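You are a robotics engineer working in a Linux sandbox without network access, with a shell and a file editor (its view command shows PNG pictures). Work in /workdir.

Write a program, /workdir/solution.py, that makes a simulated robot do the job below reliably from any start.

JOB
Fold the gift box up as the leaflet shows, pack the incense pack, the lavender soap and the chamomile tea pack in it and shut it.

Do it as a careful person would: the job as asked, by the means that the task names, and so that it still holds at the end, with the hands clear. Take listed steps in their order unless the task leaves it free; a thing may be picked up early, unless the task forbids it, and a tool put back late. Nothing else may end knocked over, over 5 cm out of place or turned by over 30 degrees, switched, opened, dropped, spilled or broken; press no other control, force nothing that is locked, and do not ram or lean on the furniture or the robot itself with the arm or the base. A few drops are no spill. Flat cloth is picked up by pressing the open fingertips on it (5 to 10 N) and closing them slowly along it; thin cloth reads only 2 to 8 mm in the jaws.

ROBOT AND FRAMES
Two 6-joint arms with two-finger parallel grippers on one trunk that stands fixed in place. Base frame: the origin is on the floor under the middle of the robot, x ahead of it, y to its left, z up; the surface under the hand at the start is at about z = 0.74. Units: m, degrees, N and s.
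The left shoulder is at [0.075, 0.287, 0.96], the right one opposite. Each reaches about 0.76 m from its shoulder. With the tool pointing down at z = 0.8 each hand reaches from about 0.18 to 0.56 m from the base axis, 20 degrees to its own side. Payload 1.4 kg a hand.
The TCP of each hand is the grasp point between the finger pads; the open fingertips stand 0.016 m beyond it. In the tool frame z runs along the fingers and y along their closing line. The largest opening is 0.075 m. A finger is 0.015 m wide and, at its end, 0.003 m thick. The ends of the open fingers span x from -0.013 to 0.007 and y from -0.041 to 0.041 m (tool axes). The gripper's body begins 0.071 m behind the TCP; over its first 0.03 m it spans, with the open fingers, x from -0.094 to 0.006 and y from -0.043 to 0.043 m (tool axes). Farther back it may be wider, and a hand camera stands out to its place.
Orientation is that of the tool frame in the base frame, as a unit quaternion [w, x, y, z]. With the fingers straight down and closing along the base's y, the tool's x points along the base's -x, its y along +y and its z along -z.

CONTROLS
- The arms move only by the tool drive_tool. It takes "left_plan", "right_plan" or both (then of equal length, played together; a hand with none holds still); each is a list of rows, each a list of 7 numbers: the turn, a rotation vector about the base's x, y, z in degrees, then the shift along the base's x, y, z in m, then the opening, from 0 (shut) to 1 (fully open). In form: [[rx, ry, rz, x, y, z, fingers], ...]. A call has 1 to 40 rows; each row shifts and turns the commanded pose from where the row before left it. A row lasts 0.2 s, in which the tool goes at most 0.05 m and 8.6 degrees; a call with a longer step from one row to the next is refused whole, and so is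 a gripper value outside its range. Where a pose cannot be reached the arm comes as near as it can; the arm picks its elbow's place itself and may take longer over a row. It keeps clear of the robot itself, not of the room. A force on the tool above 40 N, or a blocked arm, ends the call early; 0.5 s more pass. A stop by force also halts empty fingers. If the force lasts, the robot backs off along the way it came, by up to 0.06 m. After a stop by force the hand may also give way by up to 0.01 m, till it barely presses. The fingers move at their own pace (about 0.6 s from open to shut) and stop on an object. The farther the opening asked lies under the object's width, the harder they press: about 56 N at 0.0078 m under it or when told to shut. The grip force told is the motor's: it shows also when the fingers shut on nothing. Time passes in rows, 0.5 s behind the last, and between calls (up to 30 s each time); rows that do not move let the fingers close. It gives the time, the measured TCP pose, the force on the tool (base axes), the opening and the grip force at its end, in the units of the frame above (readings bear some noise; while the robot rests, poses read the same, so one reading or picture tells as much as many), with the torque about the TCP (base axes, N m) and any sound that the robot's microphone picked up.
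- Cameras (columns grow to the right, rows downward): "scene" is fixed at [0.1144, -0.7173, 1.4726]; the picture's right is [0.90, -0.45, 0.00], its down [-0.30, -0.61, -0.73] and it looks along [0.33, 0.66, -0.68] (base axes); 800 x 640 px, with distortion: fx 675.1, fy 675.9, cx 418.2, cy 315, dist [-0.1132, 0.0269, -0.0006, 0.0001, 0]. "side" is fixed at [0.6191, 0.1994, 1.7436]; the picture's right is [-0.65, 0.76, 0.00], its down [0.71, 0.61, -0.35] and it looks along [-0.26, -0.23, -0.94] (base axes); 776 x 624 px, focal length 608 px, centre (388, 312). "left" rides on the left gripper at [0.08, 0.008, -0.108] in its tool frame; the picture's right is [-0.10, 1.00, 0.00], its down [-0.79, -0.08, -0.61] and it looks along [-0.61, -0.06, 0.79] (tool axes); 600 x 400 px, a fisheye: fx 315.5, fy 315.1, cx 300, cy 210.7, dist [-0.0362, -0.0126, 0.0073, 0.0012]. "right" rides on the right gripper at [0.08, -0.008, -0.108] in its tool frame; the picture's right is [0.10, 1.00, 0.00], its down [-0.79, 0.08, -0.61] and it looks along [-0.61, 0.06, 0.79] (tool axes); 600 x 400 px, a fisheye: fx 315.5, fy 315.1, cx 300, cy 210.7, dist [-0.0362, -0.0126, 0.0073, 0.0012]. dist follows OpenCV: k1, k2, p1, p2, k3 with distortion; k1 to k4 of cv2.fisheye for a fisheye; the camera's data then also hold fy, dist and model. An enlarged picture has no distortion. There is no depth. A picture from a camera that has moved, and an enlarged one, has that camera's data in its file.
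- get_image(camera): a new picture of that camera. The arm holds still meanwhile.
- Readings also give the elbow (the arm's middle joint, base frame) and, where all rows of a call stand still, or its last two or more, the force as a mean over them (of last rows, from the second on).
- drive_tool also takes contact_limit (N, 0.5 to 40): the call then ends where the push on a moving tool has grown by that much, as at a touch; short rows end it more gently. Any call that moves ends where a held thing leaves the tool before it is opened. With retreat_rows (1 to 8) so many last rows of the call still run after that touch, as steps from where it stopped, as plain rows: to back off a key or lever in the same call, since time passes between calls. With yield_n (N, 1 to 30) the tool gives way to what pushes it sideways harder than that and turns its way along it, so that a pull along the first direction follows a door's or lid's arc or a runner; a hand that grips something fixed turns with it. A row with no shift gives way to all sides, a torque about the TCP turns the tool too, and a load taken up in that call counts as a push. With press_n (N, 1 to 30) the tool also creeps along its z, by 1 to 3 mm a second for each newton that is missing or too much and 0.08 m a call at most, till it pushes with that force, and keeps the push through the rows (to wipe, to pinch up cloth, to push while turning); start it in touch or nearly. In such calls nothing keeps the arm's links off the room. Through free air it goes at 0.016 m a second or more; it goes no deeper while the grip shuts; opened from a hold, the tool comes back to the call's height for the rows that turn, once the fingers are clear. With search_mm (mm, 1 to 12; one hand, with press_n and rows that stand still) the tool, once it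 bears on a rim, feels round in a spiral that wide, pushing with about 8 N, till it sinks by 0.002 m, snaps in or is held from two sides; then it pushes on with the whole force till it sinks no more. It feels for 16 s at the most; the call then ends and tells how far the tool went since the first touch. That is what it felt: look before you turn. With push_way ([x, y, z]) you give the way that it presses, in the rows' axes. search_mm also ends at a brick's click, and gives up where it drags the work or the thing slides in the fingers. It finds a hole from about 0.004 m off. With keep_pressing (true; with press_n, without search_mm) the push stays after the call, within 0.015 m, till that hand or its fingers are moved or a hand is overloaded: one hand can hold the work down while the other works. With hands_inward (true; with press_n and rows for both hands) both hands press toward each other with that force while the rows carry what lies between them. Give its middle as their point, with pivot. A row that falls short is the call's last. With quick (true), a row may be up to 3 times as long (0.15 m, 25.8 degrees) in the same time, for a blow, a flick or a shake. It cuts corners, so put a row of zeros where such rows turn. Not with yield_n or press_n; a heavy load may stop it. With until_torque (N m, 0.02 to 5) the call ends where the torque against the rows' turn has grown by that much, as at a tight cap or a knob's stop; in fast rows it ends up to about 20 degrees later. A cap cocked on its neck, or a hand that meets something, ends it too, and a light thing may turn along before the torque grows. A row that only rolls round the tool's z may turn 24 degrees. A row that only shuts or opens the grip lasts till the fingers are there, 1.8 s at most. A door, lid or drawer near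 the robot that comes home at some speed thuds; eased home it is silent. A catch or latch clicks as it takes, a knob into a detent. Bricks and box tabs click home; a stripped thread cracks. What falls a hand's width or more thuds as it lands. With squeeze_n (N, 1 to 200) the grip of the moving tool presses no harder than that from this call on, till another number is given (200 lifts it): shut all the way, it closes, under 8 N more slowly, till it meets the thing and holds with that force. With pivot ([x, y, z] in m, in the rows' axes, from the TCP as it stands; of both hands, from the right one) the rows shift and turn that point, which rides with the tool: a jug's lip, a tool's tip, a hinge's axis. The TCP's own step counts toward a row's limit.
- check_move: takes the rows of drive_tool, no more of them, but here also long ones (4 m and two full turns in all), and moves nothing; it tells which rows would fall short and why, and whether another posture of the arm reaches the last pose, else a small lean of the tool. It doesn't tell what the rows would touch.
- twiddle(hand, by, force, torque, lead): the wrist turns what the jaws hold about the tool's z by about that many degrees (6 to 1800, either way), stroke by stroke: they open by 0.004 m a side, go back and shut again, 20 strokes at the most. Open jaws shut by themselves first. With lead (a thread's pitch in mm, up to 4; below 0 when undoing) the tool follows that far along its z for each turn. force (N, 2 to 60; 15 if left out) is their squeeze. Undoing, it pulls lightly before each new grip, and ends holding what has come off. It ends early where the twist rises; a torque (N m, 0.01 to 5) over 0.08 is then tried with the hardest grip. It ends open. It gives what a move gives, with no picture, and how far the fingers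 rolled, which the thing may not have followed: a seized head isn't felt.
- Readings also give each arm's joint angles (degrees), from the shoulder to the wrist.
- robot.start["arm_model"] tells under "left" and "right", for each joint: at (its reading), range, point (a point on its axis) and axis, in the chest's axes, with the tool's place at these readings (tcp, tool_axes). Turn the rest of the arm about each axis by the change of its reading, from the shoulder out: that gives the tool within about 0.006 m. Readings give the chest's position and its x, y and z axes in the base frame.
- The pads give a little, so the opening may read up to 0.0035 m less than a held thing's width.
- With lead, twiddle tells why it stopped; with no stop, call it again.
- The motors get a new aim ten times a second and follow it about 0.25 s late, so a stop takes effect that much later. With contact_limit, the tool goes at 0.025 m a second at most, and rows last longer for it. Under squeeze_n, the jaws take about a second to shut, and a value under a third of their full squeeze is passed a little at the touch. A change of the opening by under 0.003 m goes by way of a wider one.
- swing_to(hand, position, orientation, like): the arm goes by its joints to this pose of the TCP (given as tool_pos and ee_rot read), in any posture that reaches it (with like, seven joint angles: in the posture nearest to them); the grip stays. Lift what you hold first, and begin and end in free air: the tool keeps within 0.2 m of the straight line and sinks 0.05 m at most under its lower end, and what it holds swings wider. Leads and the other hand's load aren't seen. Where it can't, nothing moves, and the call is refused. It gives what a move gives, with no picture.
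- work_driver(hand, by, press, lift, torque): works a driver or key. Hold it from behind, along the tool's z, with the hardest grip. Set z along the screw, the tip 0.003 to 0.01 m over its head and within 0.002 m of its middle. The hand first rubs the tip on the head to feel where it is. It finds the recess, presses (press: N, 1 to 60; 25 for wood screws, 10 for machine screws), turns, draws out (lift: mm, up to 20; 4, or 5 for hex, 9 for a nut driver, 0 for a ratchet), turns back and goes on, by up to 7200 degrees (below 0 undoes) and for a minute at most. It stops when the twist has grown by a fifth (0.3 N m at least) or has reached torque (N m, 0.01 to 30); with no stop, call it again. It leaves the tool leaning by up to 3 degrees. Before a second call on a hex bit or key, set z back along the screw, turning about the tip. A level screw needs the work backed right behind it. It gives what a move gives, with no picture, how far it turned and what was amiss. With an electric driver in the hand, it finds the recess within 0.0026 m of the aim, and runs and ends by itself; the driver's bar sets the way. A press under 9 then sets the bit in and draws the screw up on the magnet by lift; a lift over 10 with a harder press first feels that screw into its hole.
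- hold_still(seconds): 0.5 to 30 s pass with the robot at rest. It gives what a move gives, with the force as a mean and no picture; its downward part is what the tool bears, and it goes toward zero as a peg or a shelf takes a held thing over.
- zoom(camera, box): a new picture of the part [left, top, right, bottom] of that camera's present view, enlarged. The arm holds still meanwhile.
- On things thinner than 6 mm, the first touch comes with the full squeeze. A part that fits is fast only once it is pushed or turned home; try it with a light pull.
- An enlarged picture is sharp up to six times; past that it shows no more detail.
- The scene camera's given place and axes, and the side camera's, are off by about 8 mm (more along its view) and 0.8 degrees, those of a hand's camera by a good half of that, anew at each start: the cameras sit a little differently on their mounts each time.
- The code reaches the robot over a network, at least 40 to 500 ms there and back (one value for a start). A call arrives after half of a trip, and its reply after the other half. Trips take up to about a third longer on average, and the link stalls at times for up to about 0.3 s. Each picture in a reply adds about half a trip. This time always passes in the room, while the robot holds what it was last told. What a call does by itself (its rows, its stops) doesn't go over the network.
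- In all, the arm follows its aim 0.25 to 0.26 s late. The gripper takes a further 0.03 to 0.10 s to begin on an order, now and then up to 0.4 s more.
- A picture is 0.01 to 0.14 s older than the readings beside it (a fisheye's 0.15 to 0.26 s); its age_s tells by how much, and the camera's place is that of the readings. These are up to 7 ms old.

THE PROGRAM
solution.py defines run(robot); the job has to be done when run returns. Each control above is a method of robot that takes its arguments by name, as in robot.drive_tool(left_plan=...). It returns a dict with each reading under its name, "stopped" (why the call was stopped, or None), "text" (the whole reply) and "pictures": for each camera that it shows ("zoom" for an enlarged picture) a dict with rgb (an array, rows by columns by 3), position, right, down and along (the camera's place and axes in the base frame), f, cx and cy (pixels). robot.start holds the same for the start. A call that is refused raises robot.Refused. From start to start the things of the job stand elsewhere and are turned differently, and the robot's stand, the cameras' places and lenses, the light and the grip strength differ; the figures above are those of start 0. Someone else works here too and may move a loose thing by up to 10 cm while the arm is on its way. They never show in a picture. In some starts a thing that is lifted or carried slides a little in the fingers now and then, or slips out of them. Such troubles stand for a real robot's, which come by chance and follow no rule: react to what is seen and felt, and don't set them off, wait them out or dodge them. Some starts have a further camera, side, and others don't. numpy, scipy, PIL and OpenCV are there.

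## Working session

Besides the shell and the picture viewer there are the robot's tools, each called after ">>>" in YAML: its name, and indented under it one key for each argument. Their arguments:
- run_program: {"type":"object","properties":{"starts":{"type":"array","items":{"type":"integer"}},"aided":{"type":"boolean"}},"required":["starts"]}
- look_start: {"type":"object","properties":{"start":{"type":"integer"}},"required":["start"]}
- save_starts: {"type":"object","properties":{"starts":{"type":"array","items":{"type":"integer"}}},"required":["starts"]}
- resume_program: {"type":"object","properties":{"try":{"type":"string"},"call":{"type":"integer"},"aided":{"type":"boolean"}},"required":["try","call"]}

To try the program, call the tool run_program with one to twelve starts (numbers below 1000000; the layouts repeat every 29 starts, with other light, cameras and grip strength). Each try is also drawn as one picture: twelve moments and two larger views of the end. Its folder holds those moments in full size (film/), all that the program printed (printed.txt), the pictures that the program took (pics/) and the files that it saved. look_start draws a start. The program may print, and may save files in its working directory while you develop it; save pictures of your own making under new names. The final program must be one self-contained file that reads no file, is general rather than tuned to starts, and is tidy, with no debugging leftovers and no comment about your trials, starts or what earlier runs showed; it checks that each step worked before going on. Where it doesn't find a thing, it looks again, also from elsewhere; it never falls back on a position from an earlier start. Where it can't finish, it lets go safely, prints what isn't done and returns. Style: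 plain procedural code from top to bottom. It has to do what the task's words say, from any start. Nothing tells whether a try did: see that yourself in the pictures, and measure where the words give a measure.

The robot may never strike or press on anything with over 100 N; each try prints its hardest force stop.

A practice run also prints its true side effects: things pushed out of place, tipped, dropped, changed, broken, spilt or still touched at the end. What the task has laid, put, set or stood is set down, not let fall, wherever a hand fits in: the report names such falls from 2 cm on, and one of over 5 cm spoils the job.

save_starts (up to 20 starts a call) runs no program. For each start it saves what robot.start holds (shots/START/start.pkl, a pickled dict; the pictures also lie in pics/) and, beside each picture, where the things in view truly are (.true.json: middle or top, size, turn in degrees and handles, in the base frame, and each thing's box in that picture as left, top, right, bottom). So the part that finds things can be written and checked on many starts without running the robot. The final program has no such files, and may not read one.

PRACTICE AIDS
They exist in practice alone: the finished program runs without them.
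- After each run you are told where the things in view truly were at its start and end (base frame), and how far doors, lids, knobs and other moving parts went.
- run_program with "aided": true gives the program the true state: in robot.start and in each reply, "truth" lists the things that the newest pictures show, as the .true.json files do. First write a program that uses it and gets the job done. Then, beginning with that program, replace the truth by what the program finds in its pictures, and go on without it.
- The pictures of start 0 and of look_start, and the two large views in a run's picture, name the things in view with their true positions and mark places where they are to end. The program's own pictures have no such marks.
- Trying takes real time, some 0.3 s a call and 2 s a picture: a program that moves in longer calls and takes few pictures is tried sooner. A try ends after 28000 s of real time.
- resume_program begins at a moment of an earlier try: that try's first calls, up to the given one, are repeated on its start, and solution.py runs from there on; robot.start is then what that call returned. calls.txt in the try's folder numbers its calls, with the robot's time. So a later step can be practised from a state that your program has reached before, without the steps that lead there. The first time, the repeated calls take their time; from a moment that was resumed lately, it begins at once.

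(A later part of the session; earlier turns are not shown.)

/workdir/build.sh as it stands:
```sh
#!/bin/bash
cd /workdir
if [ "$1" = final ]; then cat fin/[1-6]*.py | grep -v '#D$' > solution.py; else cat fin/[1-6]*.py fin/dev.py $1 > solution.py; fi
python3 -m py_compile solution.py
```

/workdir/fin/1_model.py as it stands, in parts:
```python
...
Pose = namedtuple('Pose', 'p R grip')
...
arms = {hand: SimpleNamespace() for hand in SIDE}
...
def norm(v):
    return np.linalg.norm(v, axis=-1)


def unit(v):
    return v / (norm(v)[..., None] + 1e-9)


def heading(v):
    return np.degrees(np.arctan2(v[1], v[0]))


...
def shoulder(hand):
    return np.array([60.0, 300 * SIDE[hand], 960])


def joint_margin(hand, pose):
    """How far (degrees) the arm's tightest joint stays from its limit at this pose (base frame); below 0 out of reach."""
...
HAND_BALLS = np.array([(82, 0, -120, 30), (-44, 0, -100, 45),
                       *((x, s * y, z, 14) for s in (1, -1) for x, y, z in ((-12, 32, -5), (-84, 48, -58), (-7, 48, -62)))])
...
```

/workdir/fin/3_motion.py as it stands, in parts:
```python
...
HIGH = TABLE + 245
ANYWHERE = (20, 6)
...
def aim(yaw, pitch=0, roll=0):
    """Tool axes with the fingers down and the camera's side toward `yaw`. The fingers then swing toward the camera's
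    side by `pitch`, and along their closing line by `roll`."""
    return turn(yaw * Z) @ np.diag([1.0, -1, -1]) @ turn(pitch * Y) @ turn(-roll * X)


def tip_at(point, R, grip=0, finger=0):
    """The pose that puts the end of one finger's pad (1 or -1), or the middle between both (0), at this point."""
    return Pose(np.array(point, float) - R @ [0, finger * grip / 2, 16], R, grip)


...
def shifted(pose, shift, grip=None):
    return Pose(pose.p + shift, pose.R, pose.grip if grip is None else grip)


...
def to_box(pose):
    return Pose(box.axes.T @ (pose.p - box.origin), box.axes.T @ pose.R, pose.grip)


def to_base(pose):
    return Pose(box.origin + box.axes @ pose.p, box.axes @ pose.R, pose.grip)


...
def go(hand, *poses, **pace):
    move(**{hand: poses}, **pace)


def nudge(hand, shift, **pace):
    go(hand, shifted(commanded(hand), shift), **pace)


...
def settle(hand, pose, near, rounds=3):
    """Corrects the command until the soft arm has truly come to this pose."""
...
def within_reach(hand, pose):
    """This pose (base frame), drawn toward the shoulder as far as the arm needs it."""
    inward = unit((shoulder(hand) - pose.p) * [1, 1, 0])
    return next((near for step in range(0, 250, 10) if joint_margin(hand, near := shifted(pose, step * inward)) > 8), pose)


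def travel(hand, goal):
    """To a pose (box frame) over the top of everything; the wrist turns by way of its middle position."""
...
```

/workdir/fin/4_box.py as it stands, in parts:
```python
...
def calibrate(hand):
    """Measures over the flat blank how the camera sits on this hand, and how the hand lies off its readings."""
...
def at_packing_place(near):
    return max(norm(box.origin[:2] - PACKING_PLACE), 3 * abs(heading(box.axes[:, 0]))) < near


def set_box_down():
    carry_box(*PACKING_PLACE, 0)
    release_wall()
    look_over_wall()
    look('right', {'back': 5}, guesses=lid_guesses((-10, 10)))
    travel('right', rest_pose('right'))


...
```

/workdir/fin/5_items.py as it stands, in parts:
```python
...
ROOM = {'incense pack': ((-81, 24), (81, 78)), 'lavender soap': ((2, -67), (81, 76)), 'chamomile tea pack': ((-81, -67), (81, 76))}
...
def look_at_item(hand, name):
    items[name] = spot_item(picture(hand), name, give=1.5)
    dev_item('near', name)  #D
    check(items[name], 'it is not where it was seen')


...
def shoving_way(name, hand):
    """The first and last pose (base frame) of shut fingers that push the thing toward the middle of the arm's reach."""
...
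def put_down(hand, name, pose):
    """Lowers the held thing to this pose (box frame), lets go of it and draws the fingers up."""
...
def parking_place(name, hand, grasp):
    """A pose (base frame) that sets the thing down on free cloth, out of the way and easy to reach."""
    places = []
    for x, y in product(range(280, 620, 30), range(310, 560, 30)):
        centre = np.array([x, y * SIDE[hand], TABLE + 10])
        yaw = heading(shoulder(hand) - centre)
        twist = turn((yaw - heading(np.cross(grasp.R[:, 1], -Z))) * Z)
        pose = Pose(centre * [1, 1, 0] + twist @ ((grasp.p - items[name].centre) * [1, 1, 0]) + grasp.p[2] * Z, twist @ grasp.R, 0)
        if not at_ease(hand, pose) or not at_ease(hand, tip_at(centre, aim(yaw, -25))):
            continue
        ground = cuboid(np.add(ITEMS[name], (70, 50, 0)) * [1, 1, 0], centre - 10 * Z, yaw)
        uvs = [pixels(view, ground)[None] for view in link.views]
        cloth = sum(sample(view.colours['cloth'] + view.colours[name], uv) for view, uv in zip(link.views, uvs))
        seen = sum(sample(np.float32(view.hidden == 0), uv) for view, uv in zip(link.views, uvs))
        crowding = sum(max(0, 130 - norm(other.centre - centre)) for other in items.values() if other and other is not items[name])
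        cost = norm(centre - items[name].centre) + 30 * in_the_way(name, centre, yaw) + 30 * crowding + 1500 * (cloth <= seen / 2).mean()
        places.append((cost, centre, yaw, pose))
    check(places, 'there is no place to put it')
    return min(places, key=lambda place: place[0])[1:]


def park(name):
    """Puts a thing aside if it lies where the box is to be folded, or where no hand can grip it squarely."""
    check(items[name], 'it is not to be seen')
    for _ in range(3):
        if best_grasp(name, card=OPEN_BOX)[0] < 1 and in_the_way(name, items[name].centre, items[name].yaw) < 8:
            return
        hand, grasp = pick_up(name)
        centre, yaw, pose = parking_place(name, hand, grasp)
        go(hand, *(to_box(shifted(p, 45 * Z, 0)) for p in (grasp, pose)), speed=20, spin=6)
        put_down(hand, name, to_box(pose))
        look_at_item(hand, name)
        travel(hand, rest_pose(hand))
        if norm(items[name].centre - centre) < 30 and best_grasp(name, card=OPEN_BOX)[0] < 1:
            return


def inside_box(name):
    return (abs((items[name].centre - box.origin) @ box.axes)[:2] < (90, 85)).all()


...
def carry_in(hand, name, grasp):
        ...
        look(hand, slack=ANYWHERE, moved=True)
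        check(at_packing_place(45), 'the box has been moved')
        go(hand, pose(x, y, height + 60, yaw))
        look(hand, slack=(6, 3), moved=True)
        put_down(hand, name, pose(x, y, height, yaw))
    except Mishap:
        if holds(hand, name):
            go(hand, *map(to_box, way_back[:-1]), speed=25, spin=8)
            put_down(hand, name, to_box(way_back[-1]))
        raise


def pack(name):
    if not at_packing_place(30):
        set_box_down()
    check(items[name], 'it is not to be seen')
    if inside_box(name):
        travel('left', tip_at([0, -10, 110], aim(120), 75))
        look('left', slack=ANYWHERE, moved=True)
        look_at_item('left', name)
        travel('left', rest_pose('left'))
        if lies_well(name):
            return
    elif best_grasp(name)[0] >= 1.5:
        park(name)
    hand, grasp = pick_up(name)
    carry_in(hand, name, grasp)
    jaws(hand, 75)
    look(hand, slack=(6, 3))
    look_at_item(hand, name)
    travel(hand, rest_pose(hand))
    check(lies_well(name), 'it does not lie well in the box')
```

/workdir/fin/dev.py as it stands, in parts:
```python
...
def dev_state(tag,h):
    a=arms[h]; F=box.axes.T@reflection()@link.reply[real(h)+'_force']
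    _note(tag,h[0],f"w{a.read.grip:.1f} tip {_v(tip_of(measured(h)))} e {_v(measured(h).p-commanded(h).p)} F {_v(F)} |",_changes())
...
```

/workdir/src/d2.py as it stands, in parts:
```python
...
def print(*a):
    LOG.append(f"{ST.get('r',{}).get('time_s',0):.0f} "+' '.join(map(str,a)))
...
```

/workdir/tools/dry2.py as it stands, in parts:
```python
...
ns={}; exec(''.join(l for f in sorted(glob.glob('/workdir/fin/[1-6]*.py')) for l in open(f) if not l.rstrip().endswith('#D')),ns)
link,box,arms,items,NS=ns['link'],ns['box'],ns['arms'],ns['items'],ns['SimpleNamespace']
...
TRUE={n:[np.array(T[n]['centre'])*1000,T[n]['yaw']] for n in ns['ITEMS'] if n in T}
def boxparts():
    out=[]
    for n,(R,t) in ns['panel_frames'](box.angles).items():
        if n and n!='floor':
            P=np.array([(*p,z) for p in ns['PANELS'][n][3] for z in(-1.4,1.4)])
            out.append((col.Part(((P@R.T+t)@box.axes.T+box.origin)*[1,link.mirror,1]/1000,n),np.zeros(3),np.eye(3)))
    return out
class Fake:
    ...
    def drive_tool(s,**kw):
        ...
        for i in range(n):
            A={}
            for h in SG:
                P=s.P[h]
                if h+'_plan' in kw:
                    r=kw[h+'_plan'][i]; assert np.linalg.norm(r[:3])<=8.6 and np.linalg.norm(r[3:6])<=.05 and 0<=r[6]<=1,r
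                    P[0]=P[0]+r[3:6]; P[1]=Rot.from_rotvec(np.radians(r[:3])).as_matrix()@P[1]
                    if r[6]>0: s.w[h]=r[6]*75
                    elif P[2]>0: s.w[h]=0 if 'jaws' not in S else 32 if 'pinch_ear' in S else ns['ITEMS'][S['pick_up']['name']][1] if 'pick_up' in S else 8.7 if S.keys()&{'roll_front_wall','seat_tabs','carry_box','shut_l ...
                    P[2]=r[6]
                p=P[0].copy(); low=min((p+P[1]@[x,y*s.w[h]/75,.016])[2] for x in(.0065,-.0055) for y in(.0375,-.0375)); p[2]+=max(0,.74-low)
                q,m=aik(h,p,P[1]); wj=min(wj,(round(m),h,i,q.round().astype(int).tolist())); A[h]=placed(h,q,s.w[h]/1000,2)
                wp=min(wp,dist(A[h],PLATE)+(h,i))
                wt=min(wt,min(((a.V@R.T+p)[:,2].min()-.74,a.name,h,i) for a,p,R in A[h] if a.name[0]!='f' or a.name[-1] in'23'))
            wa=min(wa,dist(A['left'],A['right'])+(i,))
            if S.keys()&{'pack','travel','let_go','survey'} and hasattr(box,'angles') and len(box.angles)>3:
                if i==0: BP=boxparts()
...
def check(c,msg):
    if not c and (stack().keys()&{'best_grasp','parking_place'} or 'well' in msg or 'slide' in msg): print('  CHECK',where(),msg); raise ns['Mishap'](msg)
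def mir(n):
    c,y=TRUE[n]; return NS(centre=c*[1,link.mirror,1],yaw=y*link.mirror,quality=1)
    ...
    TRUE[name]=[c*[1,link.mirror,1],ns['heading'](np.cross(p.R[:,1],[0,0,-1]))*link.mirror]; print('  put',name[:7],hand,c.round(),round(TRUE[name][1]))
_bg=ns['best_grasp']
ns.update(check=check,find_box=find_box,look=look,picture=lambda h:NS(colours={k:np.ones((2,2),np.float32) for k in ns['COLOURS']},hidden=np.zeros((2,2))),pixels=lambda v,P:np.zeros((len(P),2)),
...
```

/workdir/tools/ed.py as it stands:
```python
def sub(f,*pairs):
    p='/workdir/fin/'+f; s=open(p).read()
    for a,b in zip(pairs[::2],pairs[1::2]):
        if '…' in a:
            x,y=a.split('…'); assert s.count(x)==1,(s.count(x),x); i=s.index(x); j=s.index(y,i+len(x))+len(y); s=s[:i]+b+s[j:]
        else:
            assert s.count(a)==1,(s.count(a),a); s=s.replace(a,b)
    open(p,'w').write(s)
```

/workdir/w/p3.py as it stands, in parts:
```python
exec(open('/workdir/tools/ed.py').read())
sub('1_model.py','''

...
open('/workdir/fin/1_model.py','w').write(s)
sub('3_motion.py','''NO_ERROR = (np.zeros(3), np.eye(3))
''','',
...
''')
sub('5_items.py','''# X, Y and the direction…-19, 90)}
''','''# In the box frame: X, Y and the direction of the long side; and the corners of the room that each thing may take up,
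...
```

```bash
cd /workdir; cat > w/p4.py <<'E'
exec(open('/workdir/tools/ed.py').read())
sub('5_items.py','''    lookout = tip_at([max(…    look_at_item(hand, name)


def pick_up''','''    travel(hand, to_box(shifted(shoving_way(name, hand)[0], 45 * Z)))
    look_at_item(hand, name)
    start, end = map(to_box, shoving_way(name, hand))
    travel(hand, shifted(start, 45 * Z))
    settle(hand, shifted(start, 30 * Z), 3, rounds=2)
    nudge(hand, -30 * Z, speed=8)
    nudge(hand, end.p - start.p, speed=10)
    dev_state('shoved', hand)  #D
    go(hand, shifted(end, 45 * Z), linger=2)
    look_at_item(hand, name)


def pick_up''',
'''    if not at_packing_place(30):
        set_box_down()
    check(items[name], 'it is not to be seen')
    if inside_box(name):
''','''    check(items[name], 'it is not to be seen')
    inside = inside_box(name)
    if not at_packing_place(30):
        set_box_down()
    if inside:
''')
s=open('/workdir/tools/dry2.py').read()
s=s.replace("def boxparts","import os\nfor n,v in eval(os.environ.get('MOVE','{}')).items(): TRUE[[k for k in TRUE if k.startswith(n)][0]]=[np.array([*v[:2],750.]),v[2]]\ndef boxparts")
s=s.replace("{'best_grasp','parking_place'} or 'well' in msg","{'shoving_way','parking_place'} or 'well' in msg or 'reach' in msg")
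s=s.replace("_bg=ns['best_grasp']","""_sh=ns['shove']
def shove(name):
    _sh(name); h=min(SG,key=lambda h:np.linalg.norm(items[name].centre-ns['shoulder'](h))); a,b=ns['shoving_way'](name,h); w=ns['unit'](b.p-a.p)*60; print('  shove',name[:7],a.p.round(),a.R[:,2].round(2),w.round()); TRUE[name][0]=TRUE[name][0]+w*[1,link.mirror,1]; items[name]=mir(name)
ns['shove']=shove""")
s=s.replace("{'roll_front_wall',","{'roll_front_wall','stroke_inner_wall',")
open('/workdir/tools/dry2.py','w').write(s)
E
python3 w/p4.py; ./build.sh; (python3 tools/dry2.py 6 | cut -c1-170) & (MOVE="{'inc':(755,-339,-110),'lav':(200,330,90)}" python3 tools/dry2.py 8 skip | cut -c1-170 > /tmp/d8.txt); wait; cat /tmp/d8.txt
```

```text
start 6
  17 /19 park/pick_up/travel/ask  joints (0, 'left', 13, [-17, -11, 113, 88, 75, -93])
  put lavende left [340. 430. 750.] -155
  54 /15 fold_side/ask  table -2 ('hand1', 'left', 12)
  80 /15 fold_side/ask  table 1 ('hand1', 'left', 12)
  put incense right [372.  18. 750.] -180
  put lavende left [410. -49. 750.] 90
  put chamomi left [336. -49. 750.] 90
The gift box is folded, packed and shut.
  calls 279 rows 3012
start 8
  18 /40 park/pick_up/shove/travel/ask  joints (-266, 'right', 19, [-4, 70, 14, 96, 90, 0])
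  shove incense [ 758. -343.  756.] [ 0.77  0.11 -0.63] [-59.   8.   0.]
  24 /35 park/pick_up/travel/ask  joints (-200, 'right', 19, [-3, 68, 14, 98, 90, 0])
  put incense right [ 610. -370.  750.] 173
  CHECK park/pick_up/shove/shoving_way no hand reaches it
  FAILED clear the lavender soap out of the way no hand reaches it
  put chamomi left [400. 370. 750.] -168
  put incense right [372.  18. 750.] -180
  CHECK pack/park/pick_up/shove/shoving_way no hand reaches it
  FAILED pack the lavender soap no hand reaches it
  put chamomi left [336. -49. 750.] 90
The gift box is folded, packed and shut.
  calls 85 rows 1016
```

```bash
cd /workdir; cat > w/p5.py <<'E'
exec(open('/workdir/tools/ed.py').read())
sub('1_model.py','''# The hand's bulk…> 177 and min(''','''def hand_balls(pose):
    """The hand's bulk as balls round the camera, the motor, the fingers and their sliders: their centres and radii."""
    fingers = [(x, s * (y + pose.grip / 2), z, 14) for s in (1, -1) for x, y, z in ((-12, -5, -5), (-84, 10, -58), (-7, 10, -62))]
    balls = np.array([(82, 0, -120, 30), (-44, 0, -100, 45), *fingers])
    return pose.p + balls[:, :3] @ pose.R.T, balls[:, 3]


def at_ease(hand, pose):
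    """Whether the arm reaches this pose (base frame) and the room above it, clear of the robot's own stand."""
    centres, radii = hand_balls(pose)
    return (centres[:, 0] - radii).min() > 177 and min(''')
sub('5_items.py','''            parts = pose.p + HAND_BALLS…card)).max())
''','''            centres, radii = hand_balls(pose)
            clash = max(0, (radii[:, None] + 32 - norm(centres[:, None] - card)).max())
''','''twist @ grasp.R, 0)''','''twist @ grasp.R, 75)''','''tip_at(centre, aim(yaw, -25))''','''tip_at(centre, aim(yaw, -25), 75)''',
'''        put_down(hand, name, to_box(pose))''','''        put_down(hand, name, to_box(shifted(pose, 0, 0)))''',
'''            put_down(hand, name, to_box(way_back[-1]))''','''            put_down(hand, name, to_box(way_back[-1]))''')
sub('3_motion.py','range(0, 250, 10)','range(0, 350, 10)',
'''    start, end = (pose._replace(p=…goal, spin=8)
''','''    start, end = (within_reach(hand, pose._replace(p=np.r_[pose.p[:2], max(pose.p[2], HIGH)]))
                  for pose in (arms[hand].command, to_base(goal)))
    middle = (start.p + end.p) / 2
    middle = within_reach(hand, Pose(middle, aim(heading(shoulder(hand) - middle)), goal.grip))
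    go(hand, *map(to_box, (start, middle, end)), goal, spin=8)
''')
E
python3 w/p5.py; ./build.sh; (python3 tools/dry2.py 14 | cut -c1-170) & (MOVE="{'inc':(755,-339,-110),'lav':(200,330,90)}" python3 tools/dry2.py 8 skip | cut -c1-170 > /tmp/d8.txt;  python3 tools/dry2.py 10 skip | cut -c1-170 >> /tmp/d8.txt); wait; cat /tmp/d8.txt
```

```text
start 14
  put incense right [ 370. -430.  750.] 157
  put chamomi left [490. 370. 750.] -171
  69 /15 fold_side/ask  table -2 ('hand1', 'left', 12)
  95 /15 fold_side/ask  table 1 ('hand1', 'left', 12)
  put incense right [372.  18. 750.] -180
  put lavende left [410. -49. 750.] 90
  put chamomi left [336. -49. 750.] 90
The gift box is folded, packed and shut.
  calls 294 rows 3145
start 8
  18 /40 park/pick_up/shove/travel/ask  joints (-238, 'right', 19, [-4, 69, 14, 97, 90, 0])
  shove incense [ 758. -343.  756.] [ 0.77  0.11 -0.63] [-59.   8.   0.]
  put incense right [ 610. -370.  750.] 173
  35 /22 park/pick_up/shove/travel/ask  joints (-19, 'left', 13, [-4, 11, 109, 107, 111, 85])
  36 /37 park/pick_up/shove/travel/ask  joints (-19, 'left', 6, [-4, 11, 109, 107, 111, 85])
  shove lavende [188. 328. 756.] [-0.71  0.31 -0.63] [60. -7.  0.]
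  41 /35 park/pick_up/travel/ask  joints (-24, 'left', 6, [-2, 24, 92, 112, 109, 86])
  put lavende left [340. 460. 750.] -150
  put chamomi left [460. 370. 750.] -170
  put incense right [372.  18. 750.] -180
  put lavende left [410. -49. 750.] 90
  put chamomi left [336. -49. 750.] 90
The gift box is folded, packed and shut.
  calls 115 rows 1396
start 10
  put lavende left [580. 310. 750.] -179
  put chamomi left [400. 370. 750.] -168
  put incense right [372.  18. 750.] 180
  put lavende left [410. -49. 750.] 90
  put chamomi left [336. -49. 750.] 90
The gift box is folded, packed and shut.
  calls 95 rows 1081
```

```bash
cd /workdir; cat > w/p6.py <<'E'
exec(open('/workdir/tools/ed.py').read())
sub('3_motion.py','''    """This pose (base frame), drawn toward…> 8), pose)
''','''    """This pose (base frame), drawn toward the shoulder, or else also set upright, as far as the arm needs it."""
    inward = unit((shoulder(hand) - pose.p) * [1, 1, 0])
    poses = (Pose(pose.p + step * inward, R, pose.grip)
             for R in (pose.R, aim(heading(pose.R[:, 0]), -10)) for step in (*range(0, 350, 10), -40, -80))
    return next((near for near in poses if joint_margin(hand, near) > 8), pose)
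''')
E
python3 w/p6.py; ./build.sh; (python3 tools/dry2.py 19 retry | cut -c1-170) & (MOVE="{'inc':(755,-339,-110),'lav':(200,330,90)}" python3 tools/dry2.py 8 skip | cut -c1-170 > /tmp/d8.txt;  python3 tools/dry2.py 2 skip | cut -c1-170 >> /tmp/d8.txt); wait; cat /tmp/d8.txt
```

```text
start 19
  put incense right [ 430. -490.  750.] 153
  put lavende left [580. 310. 750.] -179
  put chamomi left [400. 370. 750.] -168
  110 /15 fold_side/ask  table -2 ('hand1', 'left', 12)
  147 /15 fold_side/ask  table 1 ('hand1', 'left', 12)
  277 /3 start_afresh/let_go/jaws/ask  box 7 ('f+0', 'inner', 'right', 0)
  279 /5 start_afresh/let_go/ask  box 7 ('f+0', 'inner', 'right', 0)
  302 /3 start_afresh/let_go/jaws/ask  box 7 ('f+0', 'inner', 'right', 0)
  305 /5 start_afresh/let_go/ask  box 7 ('f+0', 'inner', 'right', 0)
  328 /3 start_afresh/let_go/jaws/ask  box 7 ('f+1', 'inner', 'right', 0)
  331 /5 start_afresh/let_go/ask  box 7 ('f+0', 'inner', 'right', 1)
  354 /3 start_afresh/let_go/jaws/ask  box 7 ('f+0', 'inner', 'right', 0)
  356 /5 start_afresh/let_go/ask  box 7 ('f+0', 'inner', 'right', 0)
  put incense right [372.  18. 750.] 180
  put lavende left [410. -49. 750.] 90
  put chamomi left [336. -49. 750.] 90
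The gift box is folded, packed and shut.
  calls 462 rows 5211
start 8
  shove incense [ 758. -343.  756.] [ 0.77  0.11 -0.63] [-59.   8.   0.]
  put incense right [ 610. -370.  750.] 173
  shove lavende [188. 328. 756.] [-0.71  0.31 -0.63] [60. -7.  0.]
  put lavende left [340. 460. 750.] -150
  put chamomi left [460. 370. 750.] -170
  put incense right [372.  18. 750.] -180
  put lavende left [410. -49. 750.] 90
  put chamomi left [336. -49. 750.] 90
The gift box is folded, packed and shut.
  calls 114 rows 1381
start 2
  put lavende left [490. 370. 750.] -171
  put chamomi left [340. 370. 750.] -166
  put incense right [372.  18. 750.] 180
  put lavende left [410. -49. 750.] 90
  put chamomi left [336. -49. 750.] 90
The gift box is folded, packed and shut.
  calls 91 rows 1004
```

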